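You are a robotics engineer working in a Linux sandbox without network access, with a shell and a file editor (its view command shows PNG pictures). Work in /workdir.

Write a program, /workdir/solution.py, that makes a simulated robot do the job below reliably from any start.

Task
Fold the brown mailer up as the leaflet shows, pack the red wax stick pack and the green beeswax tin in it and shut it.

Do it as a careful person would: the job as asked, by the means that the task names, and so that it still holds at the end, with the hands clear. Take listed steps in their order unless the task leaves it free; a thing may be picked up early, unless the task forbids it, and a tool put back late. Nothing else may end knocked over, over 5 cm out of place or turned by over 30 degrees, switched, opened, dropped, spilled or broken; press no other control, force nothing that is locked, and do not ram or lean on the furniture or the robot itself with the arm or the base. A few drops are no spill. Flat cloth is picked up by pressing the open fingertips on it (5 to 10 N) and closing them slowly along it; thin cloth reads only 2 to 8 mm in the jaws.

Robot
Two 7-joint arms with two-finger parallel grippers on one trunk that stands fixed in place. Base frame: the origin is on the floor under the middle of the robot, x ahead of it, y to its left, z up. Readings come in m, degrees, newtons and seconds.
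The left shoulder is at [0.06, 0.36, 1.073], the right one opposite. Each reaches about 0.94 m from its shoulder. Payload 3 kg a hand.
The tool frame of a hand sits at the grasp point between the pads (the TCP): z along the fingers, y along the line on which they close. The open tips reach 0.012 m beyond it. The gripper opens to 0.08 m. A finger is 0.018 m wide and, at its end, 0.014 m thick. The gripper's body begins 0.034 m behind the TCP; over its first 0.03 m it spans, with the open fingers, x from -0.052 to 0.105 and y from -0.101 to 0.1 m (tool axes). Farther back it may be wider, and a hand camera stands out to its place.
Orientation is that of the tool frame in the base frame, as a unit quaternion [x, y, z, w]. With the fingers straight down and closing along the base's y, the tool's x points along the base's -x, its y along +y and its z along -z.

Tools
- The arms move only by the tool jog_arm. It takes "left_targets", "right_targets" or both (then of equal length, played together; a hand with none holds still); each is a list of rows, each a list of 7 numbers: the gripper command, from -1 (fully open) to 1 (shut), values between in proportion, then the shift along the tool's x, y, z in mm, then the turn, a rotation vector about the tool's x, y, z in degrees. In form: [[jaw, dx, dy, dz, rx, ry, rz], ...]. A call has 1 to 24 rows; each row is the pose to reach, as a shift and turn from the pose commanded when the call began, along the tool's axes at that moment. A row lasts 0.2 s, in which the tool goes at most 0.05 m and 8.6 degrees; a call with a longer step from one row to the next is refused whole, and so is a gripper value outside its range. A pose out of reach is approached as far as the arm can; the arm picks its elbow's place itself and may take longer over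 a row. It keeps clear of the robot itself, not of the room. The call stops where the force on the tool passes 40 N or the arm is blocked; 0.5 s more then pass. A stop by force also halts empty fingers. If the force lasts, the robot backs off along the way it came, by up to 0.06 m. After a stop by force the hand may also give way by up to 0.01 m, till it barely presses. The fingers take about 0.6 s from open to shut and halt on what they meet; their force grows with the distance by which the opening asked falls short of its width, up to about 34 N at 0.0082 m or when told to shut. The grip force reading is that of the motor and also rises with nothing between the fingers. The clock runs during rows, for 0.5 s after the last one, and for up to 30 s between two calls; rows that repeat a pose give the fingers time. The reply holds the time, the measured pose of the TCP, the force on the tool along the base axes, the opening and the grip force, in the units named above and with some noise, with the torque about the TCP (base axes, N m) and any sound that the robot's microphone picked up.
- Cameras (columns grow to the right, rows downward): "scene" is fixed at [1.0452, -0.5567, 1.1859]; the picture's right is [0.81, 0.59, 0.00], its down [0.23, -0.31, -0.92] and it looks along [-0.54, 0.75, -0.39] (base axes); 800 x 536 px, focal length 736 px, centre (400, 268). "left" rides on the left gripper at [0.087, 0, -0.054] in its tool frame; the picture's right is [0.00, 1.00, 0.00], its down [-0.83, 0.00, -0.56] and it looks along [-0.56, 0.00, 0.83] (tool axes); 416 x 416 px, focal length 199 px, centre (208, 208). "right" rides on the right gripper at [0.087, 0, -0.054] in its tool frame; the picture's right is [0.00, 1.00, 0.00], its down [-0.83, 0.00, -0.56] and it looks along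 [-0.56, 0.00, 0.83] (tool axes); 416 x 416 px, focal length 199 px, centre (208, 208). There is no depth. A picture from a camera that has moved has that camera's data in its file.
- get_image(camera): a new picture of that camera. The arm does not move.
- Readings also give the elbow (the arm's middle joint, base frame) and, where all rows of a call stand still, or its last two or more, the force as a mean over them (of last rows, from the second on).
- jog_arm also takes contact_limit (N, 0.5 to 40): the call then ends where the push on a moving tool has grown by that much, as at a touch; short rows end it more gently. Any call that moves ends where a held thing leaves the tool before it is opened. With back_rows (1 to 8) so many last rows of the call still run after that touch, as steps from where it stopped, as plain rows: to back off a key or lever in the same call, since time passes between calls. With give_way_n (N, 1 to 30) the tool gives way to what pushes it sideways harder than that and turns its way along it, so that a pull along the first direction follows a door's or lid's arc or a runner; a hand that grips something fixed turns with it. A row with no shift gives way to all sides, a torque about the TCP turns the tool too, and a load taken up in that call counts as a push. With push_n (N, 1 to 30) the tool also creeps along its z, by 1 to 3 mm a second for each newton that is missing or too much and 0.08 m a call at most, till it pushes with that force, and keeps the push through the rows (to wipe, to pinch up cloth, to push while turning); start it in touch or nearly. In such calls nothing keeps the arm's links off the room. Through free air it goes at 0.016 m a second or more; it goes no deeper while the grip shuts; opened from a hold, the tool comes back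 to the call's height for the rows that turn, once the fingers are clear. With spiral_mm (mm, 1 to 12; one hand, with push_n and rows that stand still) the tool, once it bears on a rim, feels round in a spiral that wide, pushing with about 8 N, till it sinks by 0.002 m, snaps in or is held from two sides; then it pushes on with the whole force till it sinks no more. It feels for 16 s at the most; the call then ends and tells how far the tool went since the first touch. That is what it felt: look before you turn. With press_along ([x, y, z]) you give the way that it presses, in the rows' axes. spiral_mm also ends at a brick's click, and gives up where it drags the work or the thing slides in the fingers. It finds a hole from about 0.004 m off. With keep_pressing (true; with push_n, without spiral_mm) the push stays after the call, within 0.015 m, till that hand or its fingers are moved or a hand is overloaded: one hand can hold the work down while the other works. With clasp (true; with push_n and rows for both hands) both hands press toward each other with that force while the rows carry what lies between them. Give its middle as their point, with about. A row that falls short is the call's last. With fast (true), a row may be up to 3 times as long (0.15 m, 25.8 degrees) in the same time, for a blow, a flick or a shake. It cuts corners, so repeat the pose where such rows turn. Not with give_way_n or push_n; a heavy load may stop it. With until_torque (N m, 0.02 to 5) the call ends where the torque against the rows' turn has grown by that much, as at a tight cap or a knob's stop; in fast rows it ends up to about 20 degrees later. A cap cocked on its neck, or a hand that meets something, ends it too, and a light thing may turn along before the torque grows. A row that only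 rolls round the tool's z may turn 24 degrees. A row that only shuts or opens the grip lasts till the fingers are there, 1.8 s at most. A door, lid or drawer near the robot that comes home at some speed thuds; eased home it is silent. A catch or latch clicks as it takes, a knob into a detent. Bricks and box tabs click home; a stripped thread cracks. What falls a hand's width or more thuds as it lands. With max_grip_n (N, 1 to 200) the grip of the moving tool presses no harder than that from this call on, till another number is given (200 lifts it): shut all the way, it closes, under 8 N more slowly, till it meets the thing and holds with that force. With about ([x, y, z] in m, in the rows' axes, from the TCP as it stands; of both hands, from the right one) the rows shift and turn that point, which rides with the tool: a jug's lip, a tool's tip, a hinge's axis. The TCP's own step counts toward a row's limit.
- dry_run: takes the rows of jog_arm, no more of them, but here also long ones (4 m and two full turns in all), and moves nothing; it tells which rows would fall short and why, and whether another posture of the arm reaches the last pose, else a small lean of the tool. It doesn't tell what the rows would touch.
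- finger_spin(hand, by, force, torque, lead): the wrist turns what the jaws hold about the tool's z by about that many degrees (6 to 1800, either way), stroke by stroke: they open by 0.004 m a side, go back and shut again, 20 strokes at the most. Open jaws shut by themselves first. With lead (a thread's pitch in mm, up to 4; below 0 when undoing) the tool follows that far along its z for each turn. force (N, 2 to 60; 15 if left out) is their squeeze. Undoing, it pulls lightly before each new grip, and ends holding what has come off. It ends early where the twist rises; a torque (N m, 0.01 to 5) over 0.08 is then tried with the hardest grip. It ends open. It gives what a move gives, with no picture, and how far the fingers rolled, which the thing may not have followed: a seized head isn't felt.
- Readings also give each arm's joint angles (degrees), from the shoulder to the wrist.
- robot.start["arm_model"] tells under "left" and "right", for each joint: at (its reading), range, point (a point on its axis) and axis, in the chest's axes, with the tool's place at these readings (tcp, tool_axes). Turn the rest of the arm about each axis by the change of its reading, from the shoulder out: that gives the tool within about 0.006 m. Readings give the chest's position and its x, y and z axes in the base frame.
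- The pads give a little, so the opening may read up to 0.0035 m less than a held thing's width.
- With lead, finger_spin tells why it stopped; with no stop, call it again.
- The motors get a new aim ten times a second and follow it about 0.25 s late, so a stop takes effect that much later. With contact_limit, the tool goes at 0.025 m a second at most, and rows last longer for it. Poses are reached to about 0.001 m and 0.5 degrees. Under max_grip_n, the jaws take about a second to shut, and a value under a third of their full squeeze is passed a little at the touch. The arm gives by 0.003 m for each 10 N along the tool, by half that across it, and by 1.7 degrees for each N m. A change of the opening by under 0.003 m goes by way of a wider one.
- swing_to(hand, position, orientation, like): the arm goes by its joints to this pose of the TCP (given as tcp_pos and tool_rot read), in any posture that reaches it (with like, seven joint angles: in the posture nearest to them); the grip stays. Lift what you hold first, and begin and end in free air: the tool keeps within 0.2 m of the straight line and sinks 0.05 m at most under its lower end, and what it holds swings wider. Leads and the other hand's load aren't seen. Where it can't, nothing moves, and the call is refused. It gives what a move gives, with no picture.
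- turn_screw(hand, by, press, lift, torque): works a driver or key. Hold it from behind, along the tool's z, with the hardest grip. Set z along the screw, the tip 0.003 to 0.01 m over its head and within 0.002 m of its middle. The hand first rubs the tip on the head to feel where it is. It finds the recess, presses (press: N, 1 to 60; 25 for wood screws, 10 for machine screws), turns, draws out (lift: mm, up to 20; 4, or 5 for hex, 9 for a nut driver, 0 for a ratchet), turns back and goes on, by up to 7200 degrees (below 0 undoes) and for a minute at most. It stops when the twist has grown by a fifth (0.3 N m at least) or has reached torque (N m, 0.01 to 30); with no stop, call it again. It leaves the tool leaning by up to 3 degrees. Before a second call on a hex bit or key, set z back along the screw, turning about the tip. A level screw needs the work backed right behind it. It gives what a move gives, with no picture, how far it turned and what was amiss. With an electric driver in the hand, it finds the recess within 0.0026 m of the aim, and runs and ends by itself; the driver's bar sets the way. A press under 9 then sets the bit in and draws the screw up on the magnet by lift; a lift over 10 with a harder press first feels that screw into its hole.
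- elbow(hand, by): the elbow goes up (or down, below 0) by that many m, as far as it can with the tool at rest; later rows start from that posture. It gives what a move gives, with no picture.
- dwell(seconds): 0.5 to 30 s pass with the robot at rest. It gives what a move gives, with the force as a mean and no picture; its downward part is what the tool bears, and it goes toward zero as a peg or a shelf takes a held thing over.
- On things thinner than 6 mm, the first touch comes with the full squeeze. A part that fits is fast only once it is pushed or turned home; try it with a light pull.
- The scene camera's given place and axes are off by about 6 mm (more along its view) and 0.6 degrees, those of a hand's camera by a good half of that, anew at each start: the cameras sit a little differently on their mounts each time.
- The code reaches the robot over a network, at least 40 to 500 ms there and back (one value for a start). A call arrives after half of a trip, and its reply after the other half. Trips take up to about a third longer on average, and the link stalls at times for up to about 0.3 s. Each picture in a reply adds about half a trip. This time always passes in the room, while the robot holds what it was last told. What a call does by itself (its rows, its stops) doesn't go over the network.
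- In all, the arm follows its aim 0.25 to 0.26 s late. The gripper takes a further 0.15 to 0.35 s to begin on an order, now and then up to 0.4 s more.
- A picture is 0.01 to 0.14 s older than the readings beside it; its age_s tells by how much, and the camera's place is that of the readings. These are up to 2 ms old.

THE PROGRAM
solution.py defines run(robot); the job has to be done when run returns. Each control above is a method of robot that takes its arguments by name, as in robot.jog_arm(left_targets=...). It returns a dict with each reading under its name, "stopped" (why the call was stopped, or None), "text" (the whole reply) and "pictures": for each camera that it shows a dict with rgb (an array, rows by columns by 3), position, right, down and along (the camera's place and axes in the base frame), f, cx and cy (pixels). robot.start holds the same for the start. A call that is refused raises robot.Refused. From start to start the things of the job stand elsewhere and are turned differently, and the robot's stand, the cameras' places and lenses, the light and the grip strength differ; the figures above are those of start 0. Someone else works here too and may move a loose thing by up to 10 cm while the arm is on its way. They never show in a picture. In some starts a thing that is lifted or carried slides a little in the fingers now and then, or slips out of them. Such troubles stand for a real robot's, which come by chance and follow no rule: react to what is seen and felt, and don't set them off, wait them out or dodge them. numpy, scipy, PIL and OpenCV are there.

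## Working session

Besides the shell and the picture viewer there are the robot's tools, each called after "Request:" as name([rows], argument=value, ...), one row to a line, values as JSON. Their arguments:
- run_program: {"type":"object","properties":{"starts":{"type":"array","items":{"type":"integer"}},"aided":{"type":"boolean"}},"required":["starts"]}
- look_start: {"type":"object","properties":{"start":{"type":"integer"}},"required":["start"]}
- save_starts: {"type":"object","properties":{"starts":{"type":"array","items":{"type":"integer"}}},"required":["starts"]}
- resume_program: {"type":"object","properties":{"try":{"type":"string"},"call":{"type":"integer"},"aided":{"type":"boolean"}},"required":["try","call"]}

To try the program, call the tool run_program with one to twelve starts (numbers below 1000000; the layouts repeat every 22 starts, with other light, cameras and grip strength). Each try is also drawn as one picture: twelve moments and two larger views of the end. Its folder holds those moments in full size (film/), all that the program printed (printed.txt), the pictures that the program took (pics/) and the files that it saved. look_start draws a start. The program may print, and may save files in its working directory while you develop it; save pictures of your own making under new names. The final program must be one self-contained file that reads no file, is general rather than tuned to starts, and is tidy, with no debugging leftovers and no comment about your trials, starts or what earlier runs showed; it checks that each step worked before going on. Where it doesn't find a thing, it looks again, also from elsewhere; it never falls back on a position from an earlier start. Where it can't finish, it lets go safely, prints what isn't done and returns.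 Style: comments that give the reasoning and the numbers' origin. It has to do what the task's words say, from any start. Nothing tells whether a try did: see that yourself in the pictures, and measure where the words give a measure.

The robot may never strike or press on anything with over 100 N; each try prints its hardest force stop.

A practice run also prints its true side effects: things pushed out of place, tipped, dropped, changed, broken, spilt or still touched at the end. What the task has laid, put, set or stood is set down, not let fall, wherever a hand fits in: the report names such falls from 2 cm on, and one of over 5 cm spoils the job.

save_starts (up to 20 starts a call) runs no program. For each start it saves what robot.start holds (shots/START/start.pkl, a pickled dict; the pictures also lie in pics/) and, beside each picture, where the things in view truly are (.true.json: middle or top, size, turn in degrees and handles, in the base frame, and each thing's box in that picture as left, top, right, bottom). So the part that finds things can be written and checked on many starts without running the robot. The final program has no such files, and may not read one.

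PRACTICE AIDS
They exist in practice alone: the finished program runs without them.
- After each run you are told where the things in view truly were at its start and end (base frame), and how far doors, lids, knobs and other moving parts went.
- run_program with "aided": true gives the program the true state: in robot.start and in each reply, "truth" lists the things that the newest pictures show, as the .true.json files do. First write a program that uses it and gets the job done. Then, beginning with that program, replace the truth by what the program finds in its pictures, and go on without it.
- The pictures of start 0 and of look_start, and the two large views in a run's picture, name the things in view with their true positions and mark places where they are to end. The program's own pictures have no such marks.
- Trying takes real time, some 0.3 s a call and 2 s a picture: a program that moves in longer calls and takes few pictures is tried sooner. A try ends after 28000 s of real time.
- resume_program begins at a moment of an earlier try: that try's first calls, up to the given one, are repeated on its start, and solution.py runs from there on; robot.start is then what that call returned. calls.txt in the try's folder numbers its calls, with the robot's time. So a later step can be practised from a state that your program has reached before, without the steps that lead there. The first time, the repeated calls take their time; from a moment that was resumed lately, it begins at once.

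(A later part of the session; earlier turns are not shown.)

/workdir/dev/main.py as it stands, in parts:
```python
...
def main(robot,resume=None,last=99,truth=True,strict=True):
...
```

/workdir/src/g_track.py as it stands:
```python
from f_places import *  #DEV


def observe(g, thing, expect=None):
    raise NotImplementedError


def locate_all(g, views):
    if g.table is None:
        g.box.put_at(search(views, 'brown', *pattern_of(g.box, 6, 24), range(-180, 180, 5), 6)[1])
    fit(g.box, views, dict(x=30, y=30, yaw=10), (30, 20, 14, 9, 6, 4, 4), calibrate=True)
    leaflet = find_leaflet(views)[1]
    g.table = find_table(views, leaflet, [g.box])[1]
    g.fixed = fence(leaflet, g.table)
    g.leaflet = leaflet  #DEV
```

```bash
cd /workdir; cat src/h_job.py; cat dev/main.py dev/fake.py dev/F
```

```text
from g_track import *  #DEV


# ---------------------------------------------------------------------------------------------
# The job
# ---------------------------------------------------------------------------------------------

class Moved(Amiss):
    """The thing is no longer where the step was planned for."""


def perform(g, thing, step, ways, avoid=(), arrived=None):
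    """Do a step on a thing in the first of its ways that is ample, else in the best; gives that way.

    The step gets the thing's pose, which is corrected by a last look once the hands are there."""
    M = thing.pose
    blocks = g.fixed + [b for t in avoid for b in t.blocks()]

    def look_again():
        observe(g, thing)
        if (gap(M, thing.pose) > A([15, 6])).any():
            raise Moved(f'{thing.name} has moved')
        M[:] = thing.pose
        if arrived:
            arrived()

    def options():
        poor = []
        for way in ways:
            if len(poor) == 10:
                break
            ghost = Ghost(g, step, M, *way)
            if block_gap(blocks, ghost.swept()) > 0:
                found = plans(g, ghost)
                option = found[0][0], [joints for margin, joints in found if margin > min(found[0][0] - 5, 8)], way
                if option[0] >= AMPLE:
                    yield option
                elif option[0] > -3:
                    poor.append(option)
        yield from sorted(poor, key=lambda o: -o[0])

    for margin, g.postures, way in options():
        g.begin(step, M, margin, way)  #DEV
        g.arrived = look_again
        try:
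            step(g, M, *way)
            return way
        except Blocked:
            continue
        finally:
            g.arrived = None
    raise Blocked(f'{thing.name} is out of reach')


def go(g, ways):
    """Take the hands to the first set of poses that is within reach and clear."""
    for poses in ways:
        ghost = Ghost(g, lambda ghost: ghost.enter(poses))
        g.postures = [joints for margin, joints in plans(g, ghost) if margin > 8]
        if g.postures and block_gap(g.fixed, ghost.swept()) > 25:
            try:
                g.enter(poses)
                return True
            except Blocked:
                continue
    return False


def retreat(g):
    """Let go of the card and draw both hands back and up out of whatever they touch."""
    for h in HANDS:
        g.cmd[h] = g.cmd[h] if max(gap(g.cmd[h], g.pose(h))) < 14 else g.pose(h)
    low = [h for h in HANDS if g.pose(h)[2, 3] < TABLE + 235]
    for h in sorted(low, key=lambda h: np.linalg.norm(g.force(h))):
        try:
            if g.held is None and 3 < g.width(h) < 25:
                g.move({h: g.cmd[h]}, opening=30, hold=2)
            F = g.force(h)
            g.nudge(h, F / 2.5 + F / max(np.linalg.norm(F), 2) * 4, step=3)
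            g.nudge(h, -25 * g.cmd[h][:3, 2], step=6)
            g.nudge(h, (0, 0, max(20, TABLE + 150 - g.cmd[h][2, 3])), step=20)
        except Amiss:
            continue


def stations(g, azimuth):
    """Pairs of poses from which both hand cameras see the table, turned outward by about azimuth."""
    centre = apply(g.box.pose, (0, 60, 0)) * (1, .5, 1)
    for back, turn in itertools.product((0, 60, 120, 180), (0, -15, 15)):
        way = {h: A([-cd(azimuth + turn), s * sd(azimuth + turn), 0]) for h, s in zip(HANDS, (1, -1))}
        yield {h: T(centre + (-back, 190 * np.sign(d[1]), 250) + (70 * d[0], 0, 0), axes(DOWN, d)) for h, d in way.items()}


def survey(g):
    """Find everything. Seen from hands that are turned differently, the flat blank also calibrates the cameras."""
    views = [g.view(name, picture) for name, picture in g.robot.start['pictures'].items()]
    locate_all(g, views)
    for azimuth in (65, 135):
        if go(g, stations(g, azimuth)):
            views += [g.view(name) for name in g.cameras]
            g.record('survey')  #DEV
    locate_all(g, views)


def moves_to(g, shape, place):
    """The step that moves a mailer of this shape, and its ways."""
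    if shape.get('front', 0) < 40:
        turns = sorted(itertools.product((270, 180, 0, 90), repeat=2), key=lambda t: (t[0] != 270) + (t[1] != 270))
        return slide_blank, [(place, h, t) for t in turns for h in HANDS]
    if shape.get(('outer', -1), 0) < 80:
        return drag_by_front, [(place, h, m, shape['front']) for h in HANDS[::-1] for m in (1, -1)]
    return drag_by_side, [(place, h, m) for h, m in ANY_SIDE if shape.get(('outer', m), 0) >= 80]


def differs(a, b):
    return (gap(a, b) > A([14, 4])).any()


def ground_needed(g, stage, here, shape):
    """Spheres round all that passes low over the table while the mailer is brought to a stage and folded there."""
    outline = outline_balls(shape, 6)
    balls = [carried(lerp(here, stage.place, t), outline) for t in np.linspace(0, 1, 12)]
    if differs(here, stage.place):
        step, ways = moves_to(g, shape, stage.place)
        balls.append(Ghost(g, step, here, *ways[0]).swept())
    if stage is not g.stages[-1]:  # by then the goods are packed
        balls += [carried(stage.place, fold.zone(g, fold.way)[0]) for fold in stage.folds]
    balls = np.vstack(balls)
    return balls[balls[:, 2] - balls[:, 3] < TABLE + 26]


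def turns_for(good):
    """The turns about a good at which a hand can grip it."""
    return (0, 180) if good.colour == 'red' else range(0, 360, 45)


def reaches(h, p):
    """Whether a hand that points down gets to a place on the table: 775 from its shoulder, less a margin."""
    return np.linalg.norm(p[..., :2] - (60, 360 if h == 'left' else -360), axis=-1) < 755


def rim_of(good):
    points = np.vstack([rim(good.outline, 25)[0], good.outline])
    return np.c_[points, np.zeros(len(points))]


def gaps_to(balls):
    """A function that tells how far points on the table are from the spheres, seen from above."""
    plan = np.ones((600, 600), np.uint8)  # 3 mm cells, from x = -300 and y = -900 on
    for x, y, _, r in balls:
        cv2.circle(plan, (round(y / 3) + 300, round(x / 3) + 100), round(r / 3), 0, -1)
    field = 3 * cv2.distanceTransform(plan, cv2.DIST_L2, 5)
    return lambda p: map_coordinates(field, (p[..., 0] / 3 + 100, p[..., 1] / 3 + 300), order=1, mode='nearest')


def ways_aside(g, good, mate, needed, later):
    """Ways to carry a good to places off the ground needed now, those that stay free longest first."""
    yaws = good['yaw'] + np.arange(-90, 90, 15) if good.colour == 'red' else good['yaw'] + A([0, 45, -45])
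    spots = apply(g.table, grid(*(np.arange(-h, h, 8) for h in TABLE_HALF)).reshape(-1, 3))
    spots = spots[np.any([reaches(h, spots) & reaches(h, good.pose[:3, 3]) for h in HANDS], 0)]
    rims = spots[:, None, None] + A([rim_of(good) @ rot_z(yaw).T for yaw in yaws])
    edge = (TABLE_HALF - np.abs(apply(inv(g.table), rims)[..., :2])).min((2, 3))
    beside = gaps_to(np.c_[apply(mate.pose, rim_of(mate)), np.full(len(rim_of(mate)), 15)])
    now, then, apart = (gaps(rims).min(2) for gaps in (needed, later, beside))
    behind = A([block_gap(g.fixed, A([*p, 45])) for p in up(np.eye(4), 40)[:3, 3] + spots])[:, None]
    merit = np.minimum(now, 20) + 4 * np.minimum(then, 12) + np.minimum(apart, 25) + 1.5 * np.minimum(edge, 30) \
        + np.minimum(behind, 40) / 2 - np.linalg.norm(spots - good.pose[:3, 3], axis=1)[:, None] / 15 - np.abs(yaws - good['yaw']) / 20
    merit[(now < 8) | (apart < 3) | (edge < 12) | (behind < 5)] = -np.inf
    for _ in range(25):
        i, j = np.unravel_index(merit.argmax(), merit.shape)
        if merit[i, j] == -np.inf:
            break
        g.aside = f'   aside {good.colour} now {now[i, j]:.0f} then {then[i, j]:.0f} apart {apart[i, j]:.0f} edge {edge[i, j]:.0f}'  #DEV
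        merit[np.ix_(np.linalg.norm(spots - spots[i], axis=1) < 30, np.abs(yaws - yaws[j]) < 25)] = -np.inf
        path = np.c_[np.linspace(good.pose[:3, 3], spots[i], 20), np.full(20, np.linalg.norm(good.outline, axis=1).max())]
        height = 12 if block_gap(mate.blocks(), path) > 3 else 26
        if g.box['front'] > 10 and block_gap(g.box.blocks()[1:], path + (0, 0, 60, 0)) < 5:
            height = 75
        for h, turn in itertools.product(HANDS if spots[i, 1] > 0 else HANDS[::-1], turns_for(good)):
            if reaches(h, spots[i]) and reaches(h, good.pose[:3, 3]):
                yield on_table(*spots[i, :2], yaws[j]), good, h, turn, height


def make_room(g, needed, later):
    """Set aside the goods that lie on the ground needed."""
    needed, later = gaps_to(needed), gaps_to(later)
    for attempt in range(7):
        in_way = [t for t in g.goods if t['z'] == 0 and needed(apply(t.pose, rim_of(t))).min() < 4]
        if not in_way:
            return
        good = in_way[attempt % len(in_way)]
        mate, = (t for t in g.goods if t is not good)
        try:
            good.put_at(perform(g, good, set_aside, ways_aside(g, good, mate, needed, later), (mate, g.box))[0])
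            g.note(g.aside)  #DEV
        except Amiss as trouble:
            recover(g, trouble)
        observe(g, good)
    raise Stop('there is no room to set the goods aside')


def recover(g, trouble):
    print('Trouble:', trouble)
    g.note('TROUBLE', trouble)  #DEV
    if not isinstance(trouble, (Moved, Blocked)):
        retreat(g)
    elif isinstance(trouble, Blocked):
        go(g, [REST])


def prepare(g, stage):
    """Bring the mailer to the stage's place, with the goods out of the way."""
    coming = g.stages[g.stages.index(stage):]
    here = g.box.pose
    for s in coming:
        if s.place is None:
            find_place(g, s, here)
        here = s.place
    for _ in range(4):
        later = [ground_needed(g, b, a.place, b.shape) for a, b in zip(coming, coming[1:])]
        shape = {k: a for k, a in g.box.state.items() if k not in ('x', 'y', 'yaw')}
        needed = ground_needed(g, stage, g.box.pose, shape)
        make_room(g, needed, np.vstack([needed, *later]))
        if not differs(g.box.pose, stage.place) or g.box['tilt'] > 10:
            return
        try:
            perform(g, g.box, *moves_to(g, shape, stage.place), g.goods)
            g.box.put_at(stage.place)
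        except Amiss as trouble:
            recover(g, trouble)
        observe(g, g.box)


def make_fold(g, stage, fold):
    for _ in range(4):
        ways = sorted(fold.ways, key=lambda way: way != fold.way)
        try:
            perform(g, g.box, fold.step, ways, [t for t in g.goods if t['z'] == 0])
            observe(g, g.box, fold.leaves)
        except Amiss as trouble:
            recover(g, trouble)
            observe(g, g.box, dict.fromkeys(fold.leaves))
            if isinstance(trouble, (Moved, Blocked)):
                stage.place = None
                prepare(g, stage)
                continue
        g.st('after', fold.name)  #DEV
        if all(g.box[k] >= a for k, a in fold.least.items()) and g.box['tilt'] + g.box['back'] >= .6 * fold.leaves.get('tilt', -1):
            return
        g.not_done(fold)  #DEV
    raise Stop(f'{fold.name} would not fold')


def is_packed(g, good):
    x, y, _ = apply(inv(g.box.pose), good.pose[:3, 3])
    return abs(x) < 60 and abs(y) < 28


def pack(g, good):
    mate, = (t for t in g.goods if t is not good)
    for _ in range(5):
        try:
            if g.held is None:
                observe(g, good)
                if is_packed(g, good):
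                    good.state['z'] = CARD
                    return
                hands = sorted(HANDS, key=lambda h: (h == 'left') != (good['y'] > -60))
                hands = [h for h in hands if margin_of(g, lay_in, g.box.pose, good, h, -1, [0]) > 5]
                _, hand, _ = perform(g, good, pick_up, [(good, h, t) for h in hands for t in turns_for(good)], (mate, g.box))
            shift = [0]
            perform(g, g.box, lay_in, [(good, hand, -1, shift)], arrived=lambda: shift.__setitem__(0, slid(g, good, hand)))
        except Amiss as trouble:
            recover(g, trouble)
    raise Stop(f'{good.name} could not be packed')


def do_job(g, first=0, last=99):
    n = 0  #DEV
    for stage in g.stages:
        for fold in stage.folds:
            n += 1  #DEV
            if not first < n <= last: continue  #DEV
            g.checkpoint(n - 1)  #DEV
            if fold is stage.folds[0]:
                prepare(g, stage)
                if stage is g.stages[-1]:
                    for good in g.goods:
                        pack(g, good)
            make_fold(g, stage, fold)
    go(g, [REST])
import sys,os,pickle,builtins,time,traceback; sys.path.insert(0,'/workdir/src')
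import g_track,h_job
from h_job import *
np.set_printoptions(precision=1,suppress=True,linewidth=200)
_log=open('log.txt','w',buffering=1)
def log(*a): builtins.print(*a,file=_log)
NAMES={'front':'front wall','back':'back wall','lid':'lid','tuck':'tuck flap'}
for m,n in((-1,'left'),(1,'right')):
    NAMES.update({('ear',m,-1):n+' front ear',('ear',m,1):n+' back ear',('wing',m):n+' lid wing',('outer',m):n+' outer wall',('top',m):n+' wall top',('inner',m):n+' inner wall'})
SHORT={k:{'front':'F','back':'B','lid':'lid','tuck':'T'}.get(k) or ''.join(w[0] for w in n.split()) for k,n in NAMES.items()}
TN={'brown':'brown mailer','red':'red wax stick pack','green':'green beeswax tin'}
def true_state(things,colour):
    t=things.get(TN[colour])
    if not t: return {}
    M=on_table(*A(t['centre'][:2])*1000,t['yaw'])
    if colour!='brown': return dict(x=M[0,3],y=M[1,3],yaw=t['yaw'],z=t['centre'][2]*1000-TABLE-t['size'][2]*500,tilt=t['tilt'])
    M=M@T((0,-51.5*(1-cd(t['tilt']))-1.5*sd(t['tilt']),0))
    s=dict(x=M[0,3],y=M[1,3],yaw=t['yaw'],tilt=t['tilt'])
    s.update({k:things['brown mailer '+n]['now'] for k,n in NAMES.items() if 'brown mailer '+n in things})
    if 'back' in s: s['back']-=s['tilt']
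    return s
class DRig(Rig):
    def __init__(s,robot):
        s.n=0; s.things={}; s.B=np.eye(4); s.recs=[]; s.pics={}; s.t0=time.time(); s.strict=True
        model=robot.start if 'arm_model' in robot.start else pickle.load(open('/workdir/dev/model.pkl','rb'))
        for k in ('arm_model','chest position','chest axes'): robot.start.setdefault(k,model[k])
        s.know(robot.start); super().__init__(robot); s.open={h:s.width(h) for h in HANDS}
    def note(s,*a): log(*a)
    def know(s,rep):
        for t in rep.get('truth') or []: s.things[t['name']]=dict(t,t=rep.get('t'))
    def take(s,rep):
        s.n+=1; s.know(rep)
        for c in rep.get('pictures') or {}: s.pics[c]=s.n
        heard=[l for l in rep['text'].split('\n') if 'heard' in l]
        if heard: log(f'  [{s.n}]',*heard)
        if rep.get('stopped'): log(f'  [{s.n}] STOP',rep['stopped'].replace('the force on the tool passed its limit','limit').replace('(the readings are from after the stop); the commanded pose is now the measured one','')[:110])
        return super().take(rep)
    def begin(s,step,M,margin,way):
        s.B=M; s.step=step.__name__; log(f'[{s.n}] == {step.__name__} m{margin:.0f}',[a for a in way if isinstance(a,(str,int,tuple))],A([*M[:2,3],yaw_of(M)]).round(),f'real {time.time()-s.t0:.0f}')
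    def st(s,tag='',*_):
        o=[f"{h[0]}({','.join(f'{v:.1f}' if abs(v)<9.9 else f'{v:.0f}' for v in (inv(s.B)@s.pose(h))[:3,3])}|{','.join(f'{v:.0f}' for v in s.B[:3,:3].T@s.force(h)+0.0)})" for h in HANDS if max(gap(s.pose(h),REST[h]))>9]
        t=true_state(s.things,'brown'); a=''
        if t:
            fresh=lambda k: s.things.get('brown mailer '+NAMES[k],{}).get('t')==s.last['t']
            D=inv(s.B)@on_table(t['x'],t['y'],t['yaw']); a=' '.join(f"{SHORT[k]}={t[k]:.0f}" for k in NAMES if k in t and abs(t[k]-s.__dict__.setdefault('shown',{}).get(k,0))>1.4 and not s.shown.__setitem__(k,t[k]))
            a+=f" box({D[0,3]:.0f},{D[1,3]:.0f},{yaw_of(D):.0f})"+(f" t{t['tilt']}" if t['tilt'] else '')
        log(f"[{s.n}] {s.last['t']:.0f}s {tag}",*o,a)
    def record(s,tag,**more):
        s.recs.append(dict(tag=tag,n=s.n,step=getattr(s,'step',''),pics=dict(s.pics),balls={h:s.balls(h) for h in HANDS},hands={h:s.pose(h) for h in HANDS},things=pickle.loads(pickle.dumps(s.things)),t=s.last['t'],belief={t.colour:dict(t.state) for t in(s.box,*s.goods)},held=s.held and s.held.colour,**more))
        pickle.dump(s.recs,open('recs.pkl','wb'))
    def checkpoint(s,n):
        log(f'[{s.n}] CHECKPOINT {n}')
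        pickle.dump(dict(n=n,table=s.table,fixed=s.fixed,leaflet=s.leaflet,states=[t.state for t in(s.box,*s.goods)],cams=s.cameras,places=[(st.place,[f.way for f in st.folds]) for st in s.stages],cmd=s.cmd,open=s.open),open(f'cp{n}.pkl','wb'))
    def restore(s,path):
        c=pickle.load(open(path,'rb')); s.table,s.fixed,s.leaflet,s.cameras=c['table'],c['fixed'],c['leaflet'],c['cams']; s.open=c['open']
        for t,x in zip((s.box,*s.goods),c['states']): t.state=x
        for st,(p,ways) in zip(s.stages,c['places']):
            st.place=p
            for f,w in zip(st.folds,ways): f.way=w if w in f.ways else f.ways[0]
        return c['n']
    def not_done(s,fold):
        log('NOT DONE',fold.name)
        if s.strict: raise Stop('not done')
def use_truth(g,thing):
    t=true_state(g.things,thing.colour)
    if thing.colour!='brown':
        t.pop('tilt',0); z=t.pop('z',0)
        if t and thing.colour=='green': t['yaw']=thing['yaw']
        elif t: t['yaw']=thing['yaw']+wrap(t['yaw']-thing['yaw'],180)
    thing.state.update(t)
def aided():
    def observe(g,thing,expect=None):
        for c in g.cameras: g.view(c)
        g.record('observe',what=thing.colour,expect=expect)
        if expect: thing.state.update({k:a for k,a in expect.items() if a is not None})
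        use_truth(g,thing)
    real=g_track.locate_all
    def locate_all(g,views):
        real(g,views); t=true_state(g.things,'brown'); log('blank error',A([g.box[k]-t[k] for k in('x','y','yaw')]))
        for t in(g.box,*g.goods): use_truth(g,t)
    def slid(g,good,h):
        t=true_state(g.things,good.colour); p=apply(inv(g.pose(h)),(t['x'],t['y'],TABLE+t['z'])); log('   in hand',p,t['tilt']); return 0
    h_job.observe,h_job.locate_all,h_job.slid=observe,locate_all,slid
def main(robot,resume=None,last=99,truth=True,strict=True):
    if truth: aided()
    g=DRig(robot); g.stages=make_stages(); g.strict=strict
    try:
        first=g.restore(resume) if resume else 0
        if resume: h_job.observe(g,g.box)
        else: g.pics=dict.fromkeys(g.cameras,0); g.record('start'); survey(g)
        do_job(g,first,last); h_job.observe(g,g.box); g.st('END')
    except (Stop,Amiss,robot.Refused) as e: log('GAVE UP',repr(e)[:300]); h_job.observe(g,g.box); g.st('END')
    except Exception: log(traceback.format_exc()); raise
    log(f'real {time.time()-g.t0:.0f} cpu {time.process_time():.0f}')
"""Kinematic stand-in for the job's planning, offline."""
import sys,os; os.chdir('/tmp'); sys.path.insert(0,'/workdir/dev')
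import main,h_job,e_steps
from main import *
import tp
class F(DRig):
    def pose(s,h): return s.cmd[h] if hasattr(s,'cmd') else super().pose(h)
    def joints(s,h): return s.q[h]
    def width(s,h): return s.held.width-1 if s.held else s.open[h] if hasattr(s,'open') else 80
    def force(s,h): return A([0,0,3.])
    def jog(s,rows,**k):
        for h,ps in rows.items():
            for M in ps:
                s.q[h],e=s.arms[h].inverse(s.q[h],M)
                if e>4: s.short=max(s.short,e)
            s.cmd[h]=ps[-1]
    def press(s,*a,**k): pass
    def dwell(s,t): pass
    def st(s,*a): pass
    def record(s,*a,**k): pass
    def checkpoint(s,n): pass
    def take(s,r): pass
    def note(s,*a):
        if verbose or 'TROUBLE' in a[0]: print(*a)
        if 'aside' in a[0]: s.out.append(a[0].split()[1][0]+'('+','.join(a[0].split()[3::2])+')')
        if 'routes' in a[0] and any(r[1]<10 for r in a[1]): s.out.append('!'+str(min(r[1] for r in a[1])))
    def begin(s,step,M,margin,way):
        s.drawn.append((step.__name__,[(t.colour,list(t.slabs().values())) for t in (s.box,*s.goods)]))
        s.out.append(''.join(w[:2] for w in step.__name__.split('_'))+f'{margin:.0f}'+('*' if step.__name__[:2] in('dr','sl') else ''))
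        if verbose: print('==',step.__name__,round(margin),[a for a in way if isinstance(a,(str,int,tuple))])
verbose=sys.argv[1]=='v'
e_steps.latch=lambda *a:0
def observe(g,thing,expect=None):
    if expect: thing.state.update({k:a for k,a in expect.items() if a is not None})
    if thing is not g.box and g.out and g.out[-1].startswith('lain') and thing is g.lastheld: thing.put_at(g.box.pose@T((-34 if thing.colour=='red' else 21,0,0)))
    if g.held: g.lastheld=g.held
h_job.observe=observe; h_job.slid=lambda *a:0
for i in map(int,sys.argv[2:]):
    o=tp.setup(i); r=o.robot; r.Refused=KeyError; g=F(r); g.q={h:o.joints(h) for h in HANDS}; g.table,g.fixed,g.box,g.goods=o.table,o.fixed,o.box,o.goods; g.out=[]; g.drawn=[]; g.short=0; g.stages=make_stages(); g.lastheld=None
    def swing(hand,position,like,orientation): g.q[hand]=A(like); g.cmd[hand]=g.arms[hand].forward(A(like))[0]
    r.swing_to=swing; t=time.time()
    try: g.out+=[str(int(go(g,stations(g,a)))) for a in(65,135)]; do_job(g)
    except (Stop,Amiss) as e: g.out.append(repr(e))
    print(i,*g.out,f'short {g.short:.0f} {time.time()-t:.0f}s',flush=True)
    im=np.full((270,280,3),255,np.uint8); px=lambda p:np.round((apply(inv(g.table),p)[:,:2]*(1,-1)+(420,380))/3).astype(np.int32)
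    cv2.polylines(im,[px(apply(g.table,[(a*305,b*285,0) for a,b in((1,1),(1,-1),(-1,-1),(-1,1))]))],1,(0,0,0)); cv2.polylines(im,[px(apply(tp.tables[i][0],[(-210,0,0),(210,0,0),(210,120,0),(-210,120,0)]))],1,(0,0,0))
    for k,(n,ts) in enumerate(g.drawn):
        for c,slabs in ts:
            col={'red':(0,0,255),'green':(0,160,0)}.get(c) or ((190,190,190) if k==0 else {'start_back':(255,120,0),'crease_front':(0,140,220),'fold_wing':(200,0,200)}.get(n))
            for F_,o_,_ in slabs if col else []: cv2.polylines(im,[px(apply(F_,np.c_[o_,np.zeros(len(o_))]))],1,col)
    cv2.putText(im,str(i),(2,16),0,.6,(0,0,0),2); cv2.imwrite(f'/tmp/plan{i}.png',im)
#!/bin/bash
cd /workdir/dev; export OMP_NUM_THREADS=1 OPENBLAS_NUM_THREADS=1
echo $@ | tr ' ' '\n' | timeout 570 xargs -P2 -I{} sh -c 'python3 fake.py q {} 2>&1 | grep -v "^Trouble" | uniq | tail -4' | sed -E 's/ piup2. lain2.//g; s/ [a-z]+(2[0-9]|[3-5][0-9])\b//g; s/ 1 1//; s/short 0//' | cut -c1-300
```

```bash
cd /workdir; cat src/c_sight.py
```

```text
from b_shapes import *  #DEV


# ---------------------------------------------------------------------------------------------
# Sight
# ---------------------------------------------------------------------------------------------

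class Camera:
    """What is learnt about a camera: its colour cast and how it really sits on its mount."""

    def __init__(self, name):
        self.name = name
        self.grey = None
        self.error = np.zeros(6)  # shift (mm) and turn (degrees) in the camera's own axes
        # The spread of that error, from the robot's description.
        self.spread = A([5, 5, 8, .5, .5, .5]) * (1 if name == 'scene' else .6)


class View:
    """One picture, with the spheres of the robot that may stand in its way."""

    def __init__(self, camera, picture, balls):
        self.camera, self.balls = camera, balls
        self.given = T(A(picture['position']) * 1000, A([picture[k] for k in ('right', 'down', 'along')]).T)
        self.f, self.centre = picture['f'], A([picture['cx'], picture['cy']]) - .5
        rgb = cv2.GaussianBlur(np.asarray(picture['rgb'], np.float32), (0, 0), .7)
        self.size = rgb.shape[:2]
        if camera.grey is None:
            # In front of the robot, what is brightest in blue is the grey table.
            uv, seen = self.project(grid(np.arange(350, 750, 8), np.arange(-250, 250, 8), TABLE).reshape(-1, 3))
            px = rgb[tuple(np.round(uv[seen]).astype(int).T[::-1])]
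            px = px[px[:, 2] >= np.percentile(px[:, 2], 70)]
            camera.grey = np.median(px / px.mean(1, keepdims=True), 0)
        r, g, b = np.moveaxis(rgb / camera.grey, 2, 0)
        warm, red = (r - b) / (r + b + 8), (r - g) / (r + g + 8)
        # Scaled so that the table gives 0 and the thing 1: (warm, red) is about (.21, .085) for the
        # card, (.4, .3) for the pack and (0, -.16) for the tin.
        self.maps = dict(brown=np.clip((warm - 3 * np.maximum(red - .16, 0)) / .21, -.3, 1.4),
                         red=np.clip((red - .45 * np.maximum(warm, 0)) / .13, 0, 1.3),
                         green=np.clip(-red / .15, 0, 1.3),
                         light=np.log(r + g + b + 8), warm=warm)

    def pose(self, error=None):
        e = self.camera.error if error is None else error
        return self.given @ T(e[:3], Rotation.from_rotvec(np.radians(e[3:])).as_matrix())

    def project(self, points, error=None):
        """Pixels (column, row) of the points, and which of them fall inside the picture."""
        p = apply(inv(self.pose(error)), points)
        uv = self.centre + self.f * p[..., :2] / np.maximum(p[..., 2:], 1)
        return uv, (p[..., 2] > 15) & (uv > 1).all(-1) & (uv < A(self.size[::-1]) - 2).all(-1)

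    def visible(self, points):
        uv, seen = self.project(points)
        eye = self.pose()[:3, 3]
        rays = np.asarray(points)[seen] - eye
        reach = np.linalg.norm(rays, axis=1, keepdims=True)
        to = self.balls[:, :3] - eye
        along = (rays / reach) @ to.T
        blocked = (along > 0) & (along < reach) & ((to ** 2).sum(1) - along ** 2 < (self.balls[:, 3] + 4) ** 2)
        seen[seen] = ~blocked.any(1)
        return uv, seen

    def mask(self, slabs):
        """The pixels that the slabs cover."""
        mask = np.zeros(self.size, np.uint8)
        for F, outline, thickness in slabs:
            hull = apply(F, [(*q, z * thickness / 2) for q in np.vstack([rim(outline, 30)[0], outline]) for z in (-1, 1)])
            hull = hull[apply(inv(self.pose()), hull)[:, 2] > 15]
            if len(hull) > 2:
                px = np.clip(self.project(hull)[0], -4000, 4000)
                cv2.fillConvexPoly(mask, cv2.convexHull(np.round(px * 4).astype(np.int32)), 1, shift=2)
        return mask

    def read(self, name, uv):
        return map_coordinates(self.maps[name], [uv[..., 1], uv[..., 0]], order=1, mode='nearest')

    def at(self, name, points):
        """A map's values where the points show; nan where they don't."""
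        uv, seen = self.visible(points)
        return np.where(seen, self.read(name, uv), np.nan)


def pooled(values, empty=0.0):
    """Mean over the first axis that passes over nan."""
    count = np.isfinite(values).sum(0)
    return np.where(count, np.nansum(values, 0) / np.maximum(count, 1), empty)


def rim(outline, spacing):
    """Points along a convex outline, and the outward normal at each."""
    a = A(outline, float)
    points, normals = [], []
    for p, q in zip(a, np.roll(a, -1, 0)):
        n = A([q[1] - p[1], p[0] - q[0]]) / np.linalg.norm(q - p)
        count = max(1, round(np.linalg.norm(q - p) / spacing))
        points += [p + (q - p) * (k + .5) / count for k in range(count)]
        normals += [n * np.sign(n @ (p - a.mean(0)))] * count
    return A(points), A(normals)


def contour(view, slabs, spacing):
    """Where the thing's silhouette should lie in a view.

    Gives for each point on it the number of its slab, its place in that slab's frame, its pixel and
    the outward direction in the picture."""
    eye = view.pose()[:3, 3]
    mask = view.mask(slabs)
    found = []
    for i, (F, outline, thickness) in enumerate(slabs):
        p, n = rim(outline, spacing)
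        e = apply(inv(F), eye)
        for z in (-1, 1):
            # An edge bounds a slab's image where just one of the two faces that meet in it shows.
            edge = (((e[:2] - p) * n).sum(1) > 0) != (z * e[2] > thickness / 2)
            local = np.c_[p[edge], np.full(edge.sum(), z * thickness / 2)]
            tangent = np.c_[-n[edge, 1], n[edge, 0], np.zeros(edge.sum())]
            found.append((np.full(len(local), i), local, apply(F, local), tangent @ F[:3, :3].T))
    index, local, world, tangent = (np.concatenate(k) for k in zip(*found))
    uv, seen = view.visible(world)
    normal = (view.project(world + tangent)[0] - uv)[:, ::-1] * (1, -1)
    normal /= np.linalg.norm(normal, axis=1, keepdims=True) + 1e-9
    inside = [map_coordinates(mask, (uv + k * normal).T[::-1], order=0, mode='nearest') for k in (-5, -2.5, 2.5, 5)]
    behind, ahead = inside[0] + inside[1], inside[2] + inside[3]
    normal[ahead == 2] *= -1
    keep = seen & (np.abs(behind.astype(int) - ahead) == 2)
    return index[keep], local[keep], uv[keep], normal[keep]


def colour_step(view, colour, uv, normal, reach):
    """How far out along each normal the colour really ends (nan where it doesn't within reach)."""
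    t = np.arange(-reach - 4, reach + 4.5, .5)
    profile = view.read(colour, uv[:, None] + t[:, None] * normal[:, None])
    total = np.cumsum(profile, 1)
    inner, outer = (total[:, 7:-9] - total[:, :-16]) / 7, (total[:, 15:-1] - total[:, 8:-8]) / 7
    t = t[8:-8]
    step = np.where(inner > .55, inner - outer, 0)
    best = np.argmax(step * (1 - .3 * (t / reach) ** 2), 1)
    rows = np.arange(len(uv))
    peak = step[rows, best]
    near = np.maximum(step - .6 * peak[:, None], 0) * (np.abs(t - t[best, None]) < 3)
    return np.where((peak > .4) & (np.abs(t[best]) < reach), near @ t / (near.sum(1) + 1e-9), np.nan)


def fit(thing, views, spread, reaches=(14, 9, 6, 4, 4), calibrate=False):
    """Lay the thing's silhouette on the edges of its colour, by least squares.

    spread: the numbers of its state that are free, with how far off each may be. reaches: how far
    (mm) edges are sought in each round. With calibrate the cameras' errors are found along with it.
    Returns the share of the expected edge points that were found and fit, and their number."""
    keys = list(spread)
    cameras = list({v.camera.name: v.camera for v in views}.values()) if calibrate else []
    sigma = np.concatenate([[spread[k] for k in keys]] + [c.spread for c in cameras])
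    first = np.concatenate([[thing[k] for k in keys]] + [np.zeros(6) for _ in cameras])
    for reach in reaches:
        slabs = list(thing.slabs().values())
        frames = [A([F for F, _, _ in slabs])]
        for k in keys:
            thing.state[k] = thing[k] + .1
            frames.append(A([F for F, _, _ in thing.slabs().values()]))
            thing.state[k] -= .1
        rows, misses, good, expected = [np.diag(1 / sigma)], [], 0, 0
        now = np.concatenate([[thing[k] for k in keys]] + [c.error for c in cameras])
        misses.append((first - now) / sigma)
        for v in views:
            index, local, uv, normal = contour(v, slabs, 8 if len(slabs) > 1 else 4)
            if len(uv) < 6:
                continue
            world = [np.einsum('nij,nj->ni', F[index, :3, :3], local) + F[index, :3, 3] for F in frames]
            scale = v.f / np.median(np.linalg.norm(world[0] - v.pose()[:3, 3], axis=1))  # px per mm
            miss = colour_step(v, thing.colour, uv, normal, max(3, round(reach * scale)))
            moved = [v.project(w)[0] for w in world[1:]]
            for c in cameras:
                moved += [v.project(world[0], c.error + .1 * d)[0] if c is v.camera else uv for d in np.eye(6)]
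            # Edges err alike along their length, so each point counts with a generous 2 px and 1 mm.
            ok = np.isfinite(miss)
            weight = 1 / (2 + scale) / np.hypot(1, miss[ok] / (.25 * max(3, reach * scale))) ** 2
            rows.append(np.stack([((q - uv) * normal).sum(1) for q in moved], 1)[ok] / .1 * weight[:, None])
            misses.append(miss[ok] * weight)
            good += (np.abs(miss[ok]) < 1 + scale).sum()
            expected += len(uv)
        now += np.linalg.lstsq(np.vstack(rows), np.concatenate(misses), rcond=None)[0]
        thing.state.update(zip(keys, now))
        for c, error in zip(cameras, now[len(keys):].reshape(-1, 6)):
            c.error = error
    return good / max(expected, 1), good


def search(views, colour, points, weights, yaws, cell, around=(600, 0), within=550):
    """Slide and turn a pattern over the table: (how well it fits the colour at best, the pose).

    The pattern is a set of points that should show the colour (weight > 0) or not (weight < 0)."""
    half = int(np.linalg.norm(points[:, :2], axis=1).max() / cell) + 1
    xs, ys = (c + cell * np.arange(-half - within // cell, half + within // cell + 1) for c in around)
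    levels = {z: pooled(np.minimum([v.at(colour, grid(xs, ys, TABLE + z)) for v in views], 1) - .4).astype(np.float32)
              for z in set(points[:, 2])}
    best = -np.inf, None
    for yaw in yaws:
        cells = np.round(points @ rot_z(yaw).T / cell).astype(int)[:, :2] + half
        match = 0
        for z, plan in levels.items():
            kernel, level = np.zeros((2 * half + 1,) * 2, np.float32), points[:, 2] == z
            np.add.at(kernel, tuple(cells[level].T), weights[level])
            match = match + cv2.matchTemplate(plan, kernel, cv2.TM_CCORR)
        i, j = np.unravel_index(match.argmax(), match.shape)
        if match[i, j] > best[0]:
            best = match[i, j], on_table(xs[i + half], ys[j + half], yaw)
    return best[0] / weights[weights > 0].sum(), best[1]


def pattern_of(thing, spacing, band):
    """The plan of a flat thing as a pattern: +1 on it, -1 in a band round it."""
    slabs = [(inv(thing.pose) @ F, outline, thickness) for F, outline, thickness in thing.slabs().values()]
    corners = [apply(F, np.c_[outline, np.zeros(len(outline))])[:, 1::-1] for F, outline, _ in slabs]
    half = int((np.abs(np.vstack(corners)).max() + band) / spacing) + 1
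    plan = np.zeros((2 * half + 1,) * 2, np.uint8)
    for c in corners:
        cv2.fillConvexPoly(plan, np.round((c / spacing + half) * 8).astype(np.int32), 1, shift=3)
    weights = 2. * plan - cv2.dilate(plan, np.ones((2 * round(band / spacing) + 1,) * 2))
    steps = np.arange(-half, half + 1) * spacing
    return grid(steps, steps, .8 * slabs[0][2])[weights != 0], weights[weights != 0]


def find_leaflet(views):
    """The pose of the leaflet's foot. Its board shows three rows of three brown drawings."""
    board = grid(np.arange(-204, 205, 6), np.arange(0, 271, 15)).reshape(-1, 3)
    dx, dy = wrap(board[:, 0], 137), wrap(board[:, 1] - 45, 90)
    drawn = np.hypot(dx / np.where(board[:, 1] < 90, 50, 34), dy / 32) < 1
    pattern = board @ rot_x(LEAFLET_SLOPE).T, np.where(drawn, 1., -.5)
    _, M = search(views, 'brown', *pattern, range(-190, 11, 5), 14)
    return search(views, 'brown', *pattern, yaw_of(M) + np.arange(-5, 6), 4, M[:2, 3], 24)


def find_table(views, leaflet, things):
    """The pose of the middle of the table top. The leaflet stands at its back, about square to it."""
    for v in views:
        light = v.maps['light']
        level = np.nanmedian(v.at('light', apply(leaflet, grid(np.arange(-200, 200, 8), np.arange(-300, -20, 8))))
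                             [v.at('brown', apply(leaflet, grid(np.arange(-200, 200, 8), np.arange(-300, -20, 8)))) < .3])
        speckle = cv2.medianBlur(np.abs(cv2.GaussianBlur(light, (0, 0), 1) - cv2.GaussianBlur(light, (0, 0), 4)), 5)
        speckle = cv2.GaussianBlur(speckle, (0, 0), 2)
        top = np.clip(1.6 - np.abs(light - level) / .5 - np.abs(v.maps['warm']) / .2 - speckle / .02, 0, 1)
        for thing in things:
            top[cv2.dilate(v.mask(thing.slabs().values()), np.ones((13, 13))) > 0] = 1
        top[v.mask([(leaflet @ T(R=rot_x(LEAFLET_SLOPE)), rectangle(215, 310), 10)]) > 0] = np.nan
        v.maps['table'] = top
    points = grid(*(np.arange(-h - 45, h + 46, 10) for h in TABLE_HALF)).reshape(-1, 3)
    out = (np.abs(points[:, :2]) - TABLE_HALF).max(1)
    weights = np.where(out > 0, -1., np.where(out > -50, 1., .3))
    return search(views, 'table', points, weights, yaw_of(leaflet) + np.arange(-12, 13, 1.5), 5,
                  apply(leaflet, (0, -165, 0))[:2], 140)
```

```bash
cd /workdir; cat solution.py; ls dev; cat dev/S dev/M; ls runs | tail -3; nproc; free -g
```

```text
import sys; sys.path.insert(0,'/workdir/dev')
import exp, rig
def run(robot):
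    try: exp.run(robot)
    except rig.Stop as e: print(e)
F
L
M
S
__pycache__
arm.py
card.py
dbg.py
e1.py
exp.py
exp_main.py
fake.py
fold.py
fold_v2.py
lay.py
lib0.py
main.py
mk.sh
model.pkl
plan.py
reach.py
rig.py
t1.py
t2.py
t3.py
t4.py
t5.py
t6.py
t7.py
tables.pkl
tp.py
tv.py
v1.py
v2.py
v3.py
virt.py
viz.py
#!/bin/bash
# short log of newest run: S [lines] [width] [hand to drop]
cd /workdir/runs; n=$(ls | tail -1 | cut -d_ -f1)
for r in ${n}_*; do echo "== $r $(date +%T)"; tail -n ${1:-60} $r/log.txt | sed -E "s/ ${3:-x}\([^)]*\)//; s/\?//g; s/-0,/0,/g; s/ (B|F|[lr][fb]e|[lr](iw|ow|wt))=(89|90|91|92)//g; s/ tab 8[0-9.]*,0\.[0-9]*//g; s/; the commanded.*//" | cut -c1-${2:-200}; done
#!/usr/bin/env python3
# M run cols scale names... : mosaic of a run's pictures into pics/v.png ; name may be n (index among pics, negative ok)
import sys,glob,cv2,numpy as np
run=sorted(glob.glob(f'/workdir/runs/{sys.argv[1]}*'))[-1]; cols=int(sys.argv[2]); sc=float(sys.argv[3]); fs=sorted(glob.glob(run+'/pics/*.png')); ims=[]
for n in sys.argv[4:]:
    crop=None
    if ':' in n: n,c=n.split(':'); crop=list(map(int,c.split(',')))
    f=fs[int(n)] if n.startswith('-') else (glob.glob(f'{run}/pics/{n}*.png')+glob.glob(f'{run}/film/{n[1:]}*.png'))[0]
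    im=cv2.imread(f)
    if crop: im=im[crop[1]:crop[3],crop[0]:crop[2]]
    im=cv2.resize(im,None,fx=sc,fy=sc,interpolation=cv2.INTER_CUBIC if sc>1 else cv2.INTER_AREA); cv2.putText(im,f.split('/')[-1][:-4],(4,16),0,.55,(0,255,255),2); ims.append(im)
h=max(i.shape[0] for i in ims); w=max(i.shape[1] for i in ims); ims=[np.pad(i,((0,h-i.shape[0]),(0,w-i.shape[1]),(0,0))) for i in ims]
while len(ims)%cols: ims.append(ims[0]*0)
cv2.imwrite('/workdir/pics/v.png',np.vstack([np.hstack(ims[i:i+cols]) for i in range(0,len(ims),cols)]))
073_start17
073_start21
073_start9
2
               total        used        free      shared  buff/cache   available
Mem:               3           0           3           0           0           3
Swap:              0           0           0
```

```bash
cd /workdir; cat > solution.py <<'E'
import sys, os
os.environ['OMP_NUM_THREADS']=os.environ['OPENBLAS_NUM_THREADS']='1'
sys.path.insert(0,'/workdir/dev')
import main
def run(robot):
    main.main(robot)
E
```

```text
(no output)
```

Request:
run_program(starts=[0,7,16], aided=true)

```text
start 0: the program ran to its end; ended at 356 s after 213 calls; force stops 0; side effects: none; picture: runs/074_start0/film.png
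truly, at the start (base frame, m): brown mailer middle [0.61, -0.049, 0.741], turned -45.0 degrees; red wax stick pack middle [0.448, 0.198, 0.748], turned 38.0 degrees; brown mailer inside top [0.613, -0.046, 0.743], turned -45.0 degrees; green beeswax tin middle [0.338, 0.104, 0.749], turned 146.0 degrees; brown mailer front wall middle [0.552, -0.107, 0.741], turned to 0.0 degrees (shut 90.0, open 0.0); brown mailer left inner wall middle [0.479, 0.083, 0.741], turned to -0.0 degrees (shut 90.0, open 0.0); brown mailer right front ear middle [0.629, -0.182, 0.741], turned to -0.0 degrees (shut 90.0, open 0.0); brown mailer left wall top middle [0.502, 0.059, 0.741], turned to -0.0 degrees (shut 90.0, open 0.0); brown mailer left back ear middle [0.591, 0.084, 0.741], turned to 0.0 degrees (shut 90.0, open 0.0); brown mailer left outer wall middle [0.526, 0.035, 0.741], turned to -0.0 degrees (shut 90.0, open 0.0); brown mailer left lid wing middle [0.655, 0.136, 0.741], turned to 0.0 degrees (shut 90.0, open 0.0); brown mailer left front ear middle [0.477, -0.03, 0.741], turned to -0.0 degrees (shut 90.0, open 0.0); brown mailer right outer wall middle [0.694, -0.133, 0.741], turned to -0.0 degrees (shut 90.0, open 0.0); brown mailer right wall top middle [0.718, -0.157, 0.741], turned to -0.0 degrees (shut 90.0, open 0.0); brown mailer right inner wall middle [0.741, -0.181, 0.741], turned to -0.0 degrees (shut 90.0, open 0.0); mailer leaflet middle [0.804, 0.27, 0.887], turned -43.0 degrees
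truly, at the end (base frame, m): brown mailer middle [0.581, -0.005, 0.741], turned -71.0 degrees; red wax stick pack middle [0.527, 0.273, 0.748], turned 38.0 degrees; brown mailer inside top [0.585, -0.004, 0.743], turned -71.0 degrees; green beeswax tin middle [0.64, 0.267, 0.749], turned 146.0 degrees; brown mailer right wall top middle [0.631, -0.15, 0.742], turned to 1.0 degrees (shut 90.0, open 0.0); brown mailer right inner wall middle [0.642, -0.181, 0.743], turned to 0.4 degrees (shut 90.0, open 0.0); brown mailer right outer wall middle [0.62, -0.118, 0.742], turned to 0.3 degrees (shut 90.0, open 0.0); brown mailer right back ear middle [0.648, -0.087, 0.772], turned to 52.1 degrees (shut 90.0, open 0.0); brown mailer right front ear middle [0.561, -0.125, 0.77], turned to -17.3 degrees (shut 90.0, open 0.0); brown mailer left lid wing middle [0.607, 0.109, 0.852], turned to 0.4 degrees (shut 90.0, open 0.0); brown mailer right lid wing middle [0.671, -0.079, 0.852], turned to 0.2 degrees (shut 90.0, open 0.0); brown mailer left front ear middle [0.491, 0.077, 0.77], turned to -17.3 degrees (shut 90.0, open 0.0); brown mailer left back ear middle [0.606, 0.115, 0.77], turned to -22.2 degrees (shut 90.0, open 0.0); brown mailer left wall top middle [0.532, 0.139, 0.742], turned to 0.4 degrees (shut 90.0, open 0.0); brown mailer left inner wall middle [0.521, 0.171, 0.743], turned to 0.2 degrees (shut 90.0, open 0.0); brown mailer left outer wall middle [0.543, 0.107, 0.742], turned to 0.5 degrees (shut 90.0, open 0.0)
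truly, parts that move: brown mailer front wall turns from 90 (shut) to 0 (open) degrees: 0 at the start, 0 to 151.2 on the way, 89.5 at the end; brown mailer left inner wall turns from 90 (shut) to 0 (open) degrees: -0 at the start, -0 to 1.2 on the way, 0.2 at the end; brown mailer right front ear turns from 90 (shut) to 0 (open) degrees: -0 at the start, -38.5 to -0 on the way, -17.3 at the end; brown mailer left wall top turns from 90 (shut) to 0 (open) degrees: -0 at the start, -0.9 to 0.5 on the way, 0.4 at the end; brown mailer left back ear turns from 90 (shut) to 0 (open) degrees: 0 at the start, -47.9 to 0.2 on the way, -22.2 at the end; brown mailer left outer wall turns from 90 (shut) to 0 (open) degrees: -0 at the start, -0 to 2.4 on the way, 0.5 at the end; brown mailer left lid wing turns from 90 (shut) to 0 (open) degrees: 0 at the start, 0 to 0.5 on the way, 0.4 at the end; brown mailer left front ear turns from 90 (shut) to 0 (open) degrees: -0 at the start, -38.5 to -0 on the way, -17.3 at the end
Trouble: the arm fell short

start 7: the program ran to its end; ended at 6 s after 4 calls; force stops 0; side effects: none; picture: runs/074_start7/film.png
truly, at the start (base frame, m): brown mailer middle [0.561, -0.073, 0.741], turned -60.0 degrees; red wax stick pack middle [0.399, 0.184, 0.748], turned -32.0 degrees; brown mailer inside top [0.565, -0.071, 0.743], turned -60.0 degrees; green beeswax tin middle [0.325, 0.091, 0.749], turned 64.0 degrees; mailer leaflet middle [0.732, 0.271, 0.887], turned -41.0 degrees; brown mailer right wall top middle [0.638, -0.205, 0.741], turned to -0.0 degrees (shut 90.0, open 0.0); brown mailer right inner wall middle [0.655, -0.233, 0.741], turned to -0.0 degrees (shut 90.0, open 0.0); brown mailer right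 outer wall middle [0.621, -0.176, 0.741], turned to -0.0 degrees (shut 90.0, open 0.0); brown mailer right front ear middle [0.546, -0.206, 0.741], turned to -0.0 degrees (shut 90.0, open 0.0); brown mailer right back ear middle [0.685, -0.125, 0.741], turned to 0.0 degrees (shut 90.0, open 0.0); brown mailer front wall middle [0.491, -0.114, 0.741], turned to 0.0 degrees (shut 90.0, open 0.0); brown mailer left lid wing middle [0.652, 0.095, 0.741], turned to 0.0 degrees (shut 90.0, open 0.0); brown mailer back wall middle [0.632, -0.031, 0.741], turned to -0.0 degrees (shut 90.0, open 0.0); brown mailer right lid wing middle [0.752, -0.077, 0.741], turned to 0.0 degrees (shut 90.0, open 0.0); brown mailer left back ear middle [0.577, 0.061, 0.741], turned to 0.0 degrees (shut 90.0, open 0.0); brown mailer left inner wall middle [0.468, 0.088, 0.741], turned to -0.0 degrees (shut 90.0, open 0.0)
truly, at the end (base frame, m): brown mailer middle [0.561, -0.073, 0.741], turned -60.0 degrees; red wax stick pack middle [0.399, 0.184, 0.748], turned -32.0 degrees; brown mailer inside top [0.565, -0.071, 0.743], turned -60.0 degrees; green beeswax tin middle [0.325, 0.091, 0.749], turned 64.0 degrees; mailer leaflet middle [0.732, 0.271, 0.887], turned -41.0 degrees; brown mailer right wall top middle [0.638, -0.205, 0.741], turned to -0.0 degrees (shut 90.0, open 0.0); brown mailer right inner wall middle [0.655, -0.233, 0.741], turned to -0.0 degrees (shut 90.0, open 0.0); brown mailer right outer wall middle [0.621, -0.176, 0.741], turned to -0.0 degrees (shut 90.0, open 0.0); brown mailer right front ear middle [0.546, -0.206, 0.741], turned to -0.0 degrees (shut 90.0, open 0.0); brown mailer right back ear middle [0.685, -0.125, 0.741], turned to 0.0 degrees (shut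 90.0, open 0.0); brown mailer front wall middle [0.491, -0.114, 0.741], turned to 0.0 degrees (shut 90.0, open 0.0); brown mailer left lid wing middle [0.652, 0.095, 0.741], turned to 0.0 degrees (shut 90.0, open 0.0); brown mailer back wall middle [0.632, -0.031, 0.741], turned to -0.0 degrees (shut 90.0, open 0.0); brown mailer right lid wing middle [0.752, -0.077, 0.741], turned to 0.0 degrees (shut 90.0, open 0.0); brown mailer left back ear middle [0.577, 0.061, 0.741], turned to 0.0 degrees (shut 90.0, open 0.0); brown mailer left inner wall middle [0.468, 0.088, 0.741], turned to -0.0 degrees (shut 90.0, open 0.0)
truly, parts that move: brown mailer right wall top turns from 90 (shut) to 0 (open) degrees: -0 at the start, -0 to -0 on the way, -0 at the end; brown mailer right inner wall turns from 90 (shut) to 0 (open) degrees: -0 at the start, -0 to -0 on the way, -0 at the end; brown mailer right outer wall turns from 90 (shut) to 0 (open) degrees: -0 at the start, -0 to -0 on the way, -0 at the end; brown mailer right front ear turns from 90 (shut) to 0 (open) degrees: -0 at the start, -0 to -0 on the way, -0 at the end; brown mailer right back ear turns from 90 (shut) to 0 (open) degrees: 0 at the start, 0 to 0 on the way, 0 at the end; brown mailer front wall turns from 90 (shut) to 0 (open) degrees: 0 at the start, 0 to 0 on the way, 0 at the end; brown mailer left lid wing turns from 90 (shut) to 0 (open) degrees: 0 at the start, 0 to 0 on the way, 0 at the end; brown mailer back wall turns from 90 (shut) to 0 (open) degrees: -0 at the start, -0 to -0 on the way, -0 at the end

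start 16: the program ran to its end; ended at 860 s after 527 calls; force stops 9, the hardest at 52 N; side effects: none; picture: runs/074_start16/film.png
truly, at the start (base frame, m): brown mailer middle [0.532, -0.045, 0.741], turned -43.0 degrees; red wax stick pack middle [0.471, 0.191, 0.748], turned 27.0 degrees; brown mailer inside top [0.534, -0.042, 0.743], turned -43.0 degrees; green beeswax tin middle [0.334, 0.148, 0.749], turned -48.0 degrees; brown mailer right front ear middle [0.556, -0.177, 0.741], turned to -0.0 degrees (shut 90.0, open 0.0); brown mailer front wall middle [0.476, -0.105, 0.741], turned to 0.0 degrees (shut 90.0, open 0.0); brown mailer right outer wall middle [0.619, -0.126, 0.741], turned to -0.0 degrees (shut 90.0, open 0.0); brown mailer right wall top middle [0.644, -0.149, 0.741], turned to -0.0 degrees (shut 90.0, open 0.0); brown mailer right inner wall middle [0.668, -0.171, 0.741], turned to -0.0 degrees (shut 90.0, open 0.0); brown mailer left lid wing middle [0.569, 0.142, 0.741], turned to 0.0 degrees (shut 90.0, open 0.0); brown mailer left back ear middle [0.507, 0.087, 0.741], turned to 0.0 degrees (shut 90.0, open 0.0); brown mailer right back ear middle [0.665, -0.059, 0.741], turned to 0.0 degrees (shut 90.0, open 0.0); mailer leaflet middle [0.778, 0.236, 0.887], turned -47.0 degrees; brown mailer left inner wall middle [0.395, 0.081, 0.741], turned to -0.0 degrees (shut 90.0, open 0.0); brown mailer left front ear middle [0.398, -0.032, 0.741], turned to -0.0 degrees (shut 90.0, open 0.0); brown mailer back wall middle [0.587, 0.015, 0.741], turned to -0.0 degrees (shut 90.0, open 0.0)
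truly, at the end (base frame, m): brown mailer middle [0.563, -0.077, 0.741], turned -87.0 degrees; red wax stick pack middle [0.563, -0.042, 0.751], turned -177.0 degrees; green beeswax tin middle [0.753, -0.069, 0.749], turned -48.0 degrees; brown mailer tuck flap middle [0.617, -0.074, 0.929], turned to -1.1 degrees (shut 90.0, open 0.0); brown mailer lid middle [0.616, -0.074, 0.852], turned to 0.9 degrees (shut 90.0, open 0.0); brown mailer right lid wing middle [0.622, -0.173, 0.852], turned to 0.1 degrees (shut 90.0, open 0.0); brown mailer left lid wing middle [0.611, 0.025, 0.852], turned to 0.2 degrees (shut 90.0, open 0.0); brown mailer back wall middle [0.615, -0.074, 0.772], turned to 88.7 degrees (shut 90.0, open 0.0); brown mailer right wall top middle [0.568, -0.162, 0.803], turned to 89.6 degrees (shut 90.0, open 0.0); brown mailer left wall top middle [0.558, 0.008, 0.803], turned to 90.4 degrees (shut 90.0, open 0.0); brown mailer right inner wall middle [0.568, -0.158, 0.773], turned to 89.7 degrees (shut 90.0, open 0.0); brown mailer left inner wall middle [0.558, 0.005, 0.773], turned to 88.9 degrees (shut 90.0, open 0.0); brown mailer right outer wall middle [0.568, -0.165, 0.772], turned to 89.5 degrees (shut 90.0, open 0.0); brown mailer left outer wall middle [0.558, 0.012, 0.772], turned to 89.5 degrees (shut 90.0, open 0.0); thin shelf board middle [0.952, -0.181, 0.789], turned 45.0 degrees; brown mailer left front ear middle [0.528, 0.007, 0.772], turned to 89.4 degrees (shut 90.0, open 0.0)
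truly, parts that move: brown mailer right front ear turns from 90 (shut) to 0 (open) degrees: -0 at the start, -29.1 to 162.1 on the way, 89.4 at the end; brown mailer front wall turns from 90 (shut) to 0 (open) degrees: 0 at the start, 0 to 149 on the way, 87.5 at the end; brown mailer right outer wall turns from 90 (shut) to 0 (open) degrees: -0 at the start, -0.1 to 90.5 on the way, 89.5 at the end; brown mailer right wall top turns from 90 (shut) to 0 (open) degrees: -0 at the start, -0.9 to 91.4 on the way, 89.6 at the end; brown mailer right inner wall turns from 90 (shut) to 0 (open) degrees: -0 at the start, -0.1 to 128.8 on the way, 89.7 at the end; brown mailer left lid wing turns from 90 (shut) to 0 (open) degrees: 0 at the start, 0 to 0.3 on the way, 0.2 at the end; brown mailer left back ear turns from 90 (shut) to 0 (open) degrees: 0 at the start, -37.6 to 158 on the way, 89.4 at the end; brown mailer right back ear turns from 90 (shut) to 0 (open) degrees: 0 at the start, -37.6 to 158.9 on the way, 89.4 at the end
Trouble: the mailer is out of reach
Trouble: a hand met something
Trouble: a hand met something
Trouble: a hand met something
Trouble: stopped in row 3 (right hand): the arm was blocked (forearm on something outside); the commanded pose is now the measured one
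Trouble: stopped in row 3 (right hand): the arm was blocked (forearm on something outside); the commanded pose is now the measured one
Trouble: stopped in row 3 (right hand): the arm was blocked (forearm on something outside); the commanded pose is now the measured one
Trouble: stopped in row 3 (right hand): the arm was blocked (forearm on something outside); the commanded pose is now the measured one
Trouble: stopped in row 3 (right hand): the arm was blocked (forearm on something outside); the commanded pose is now the measured one
```

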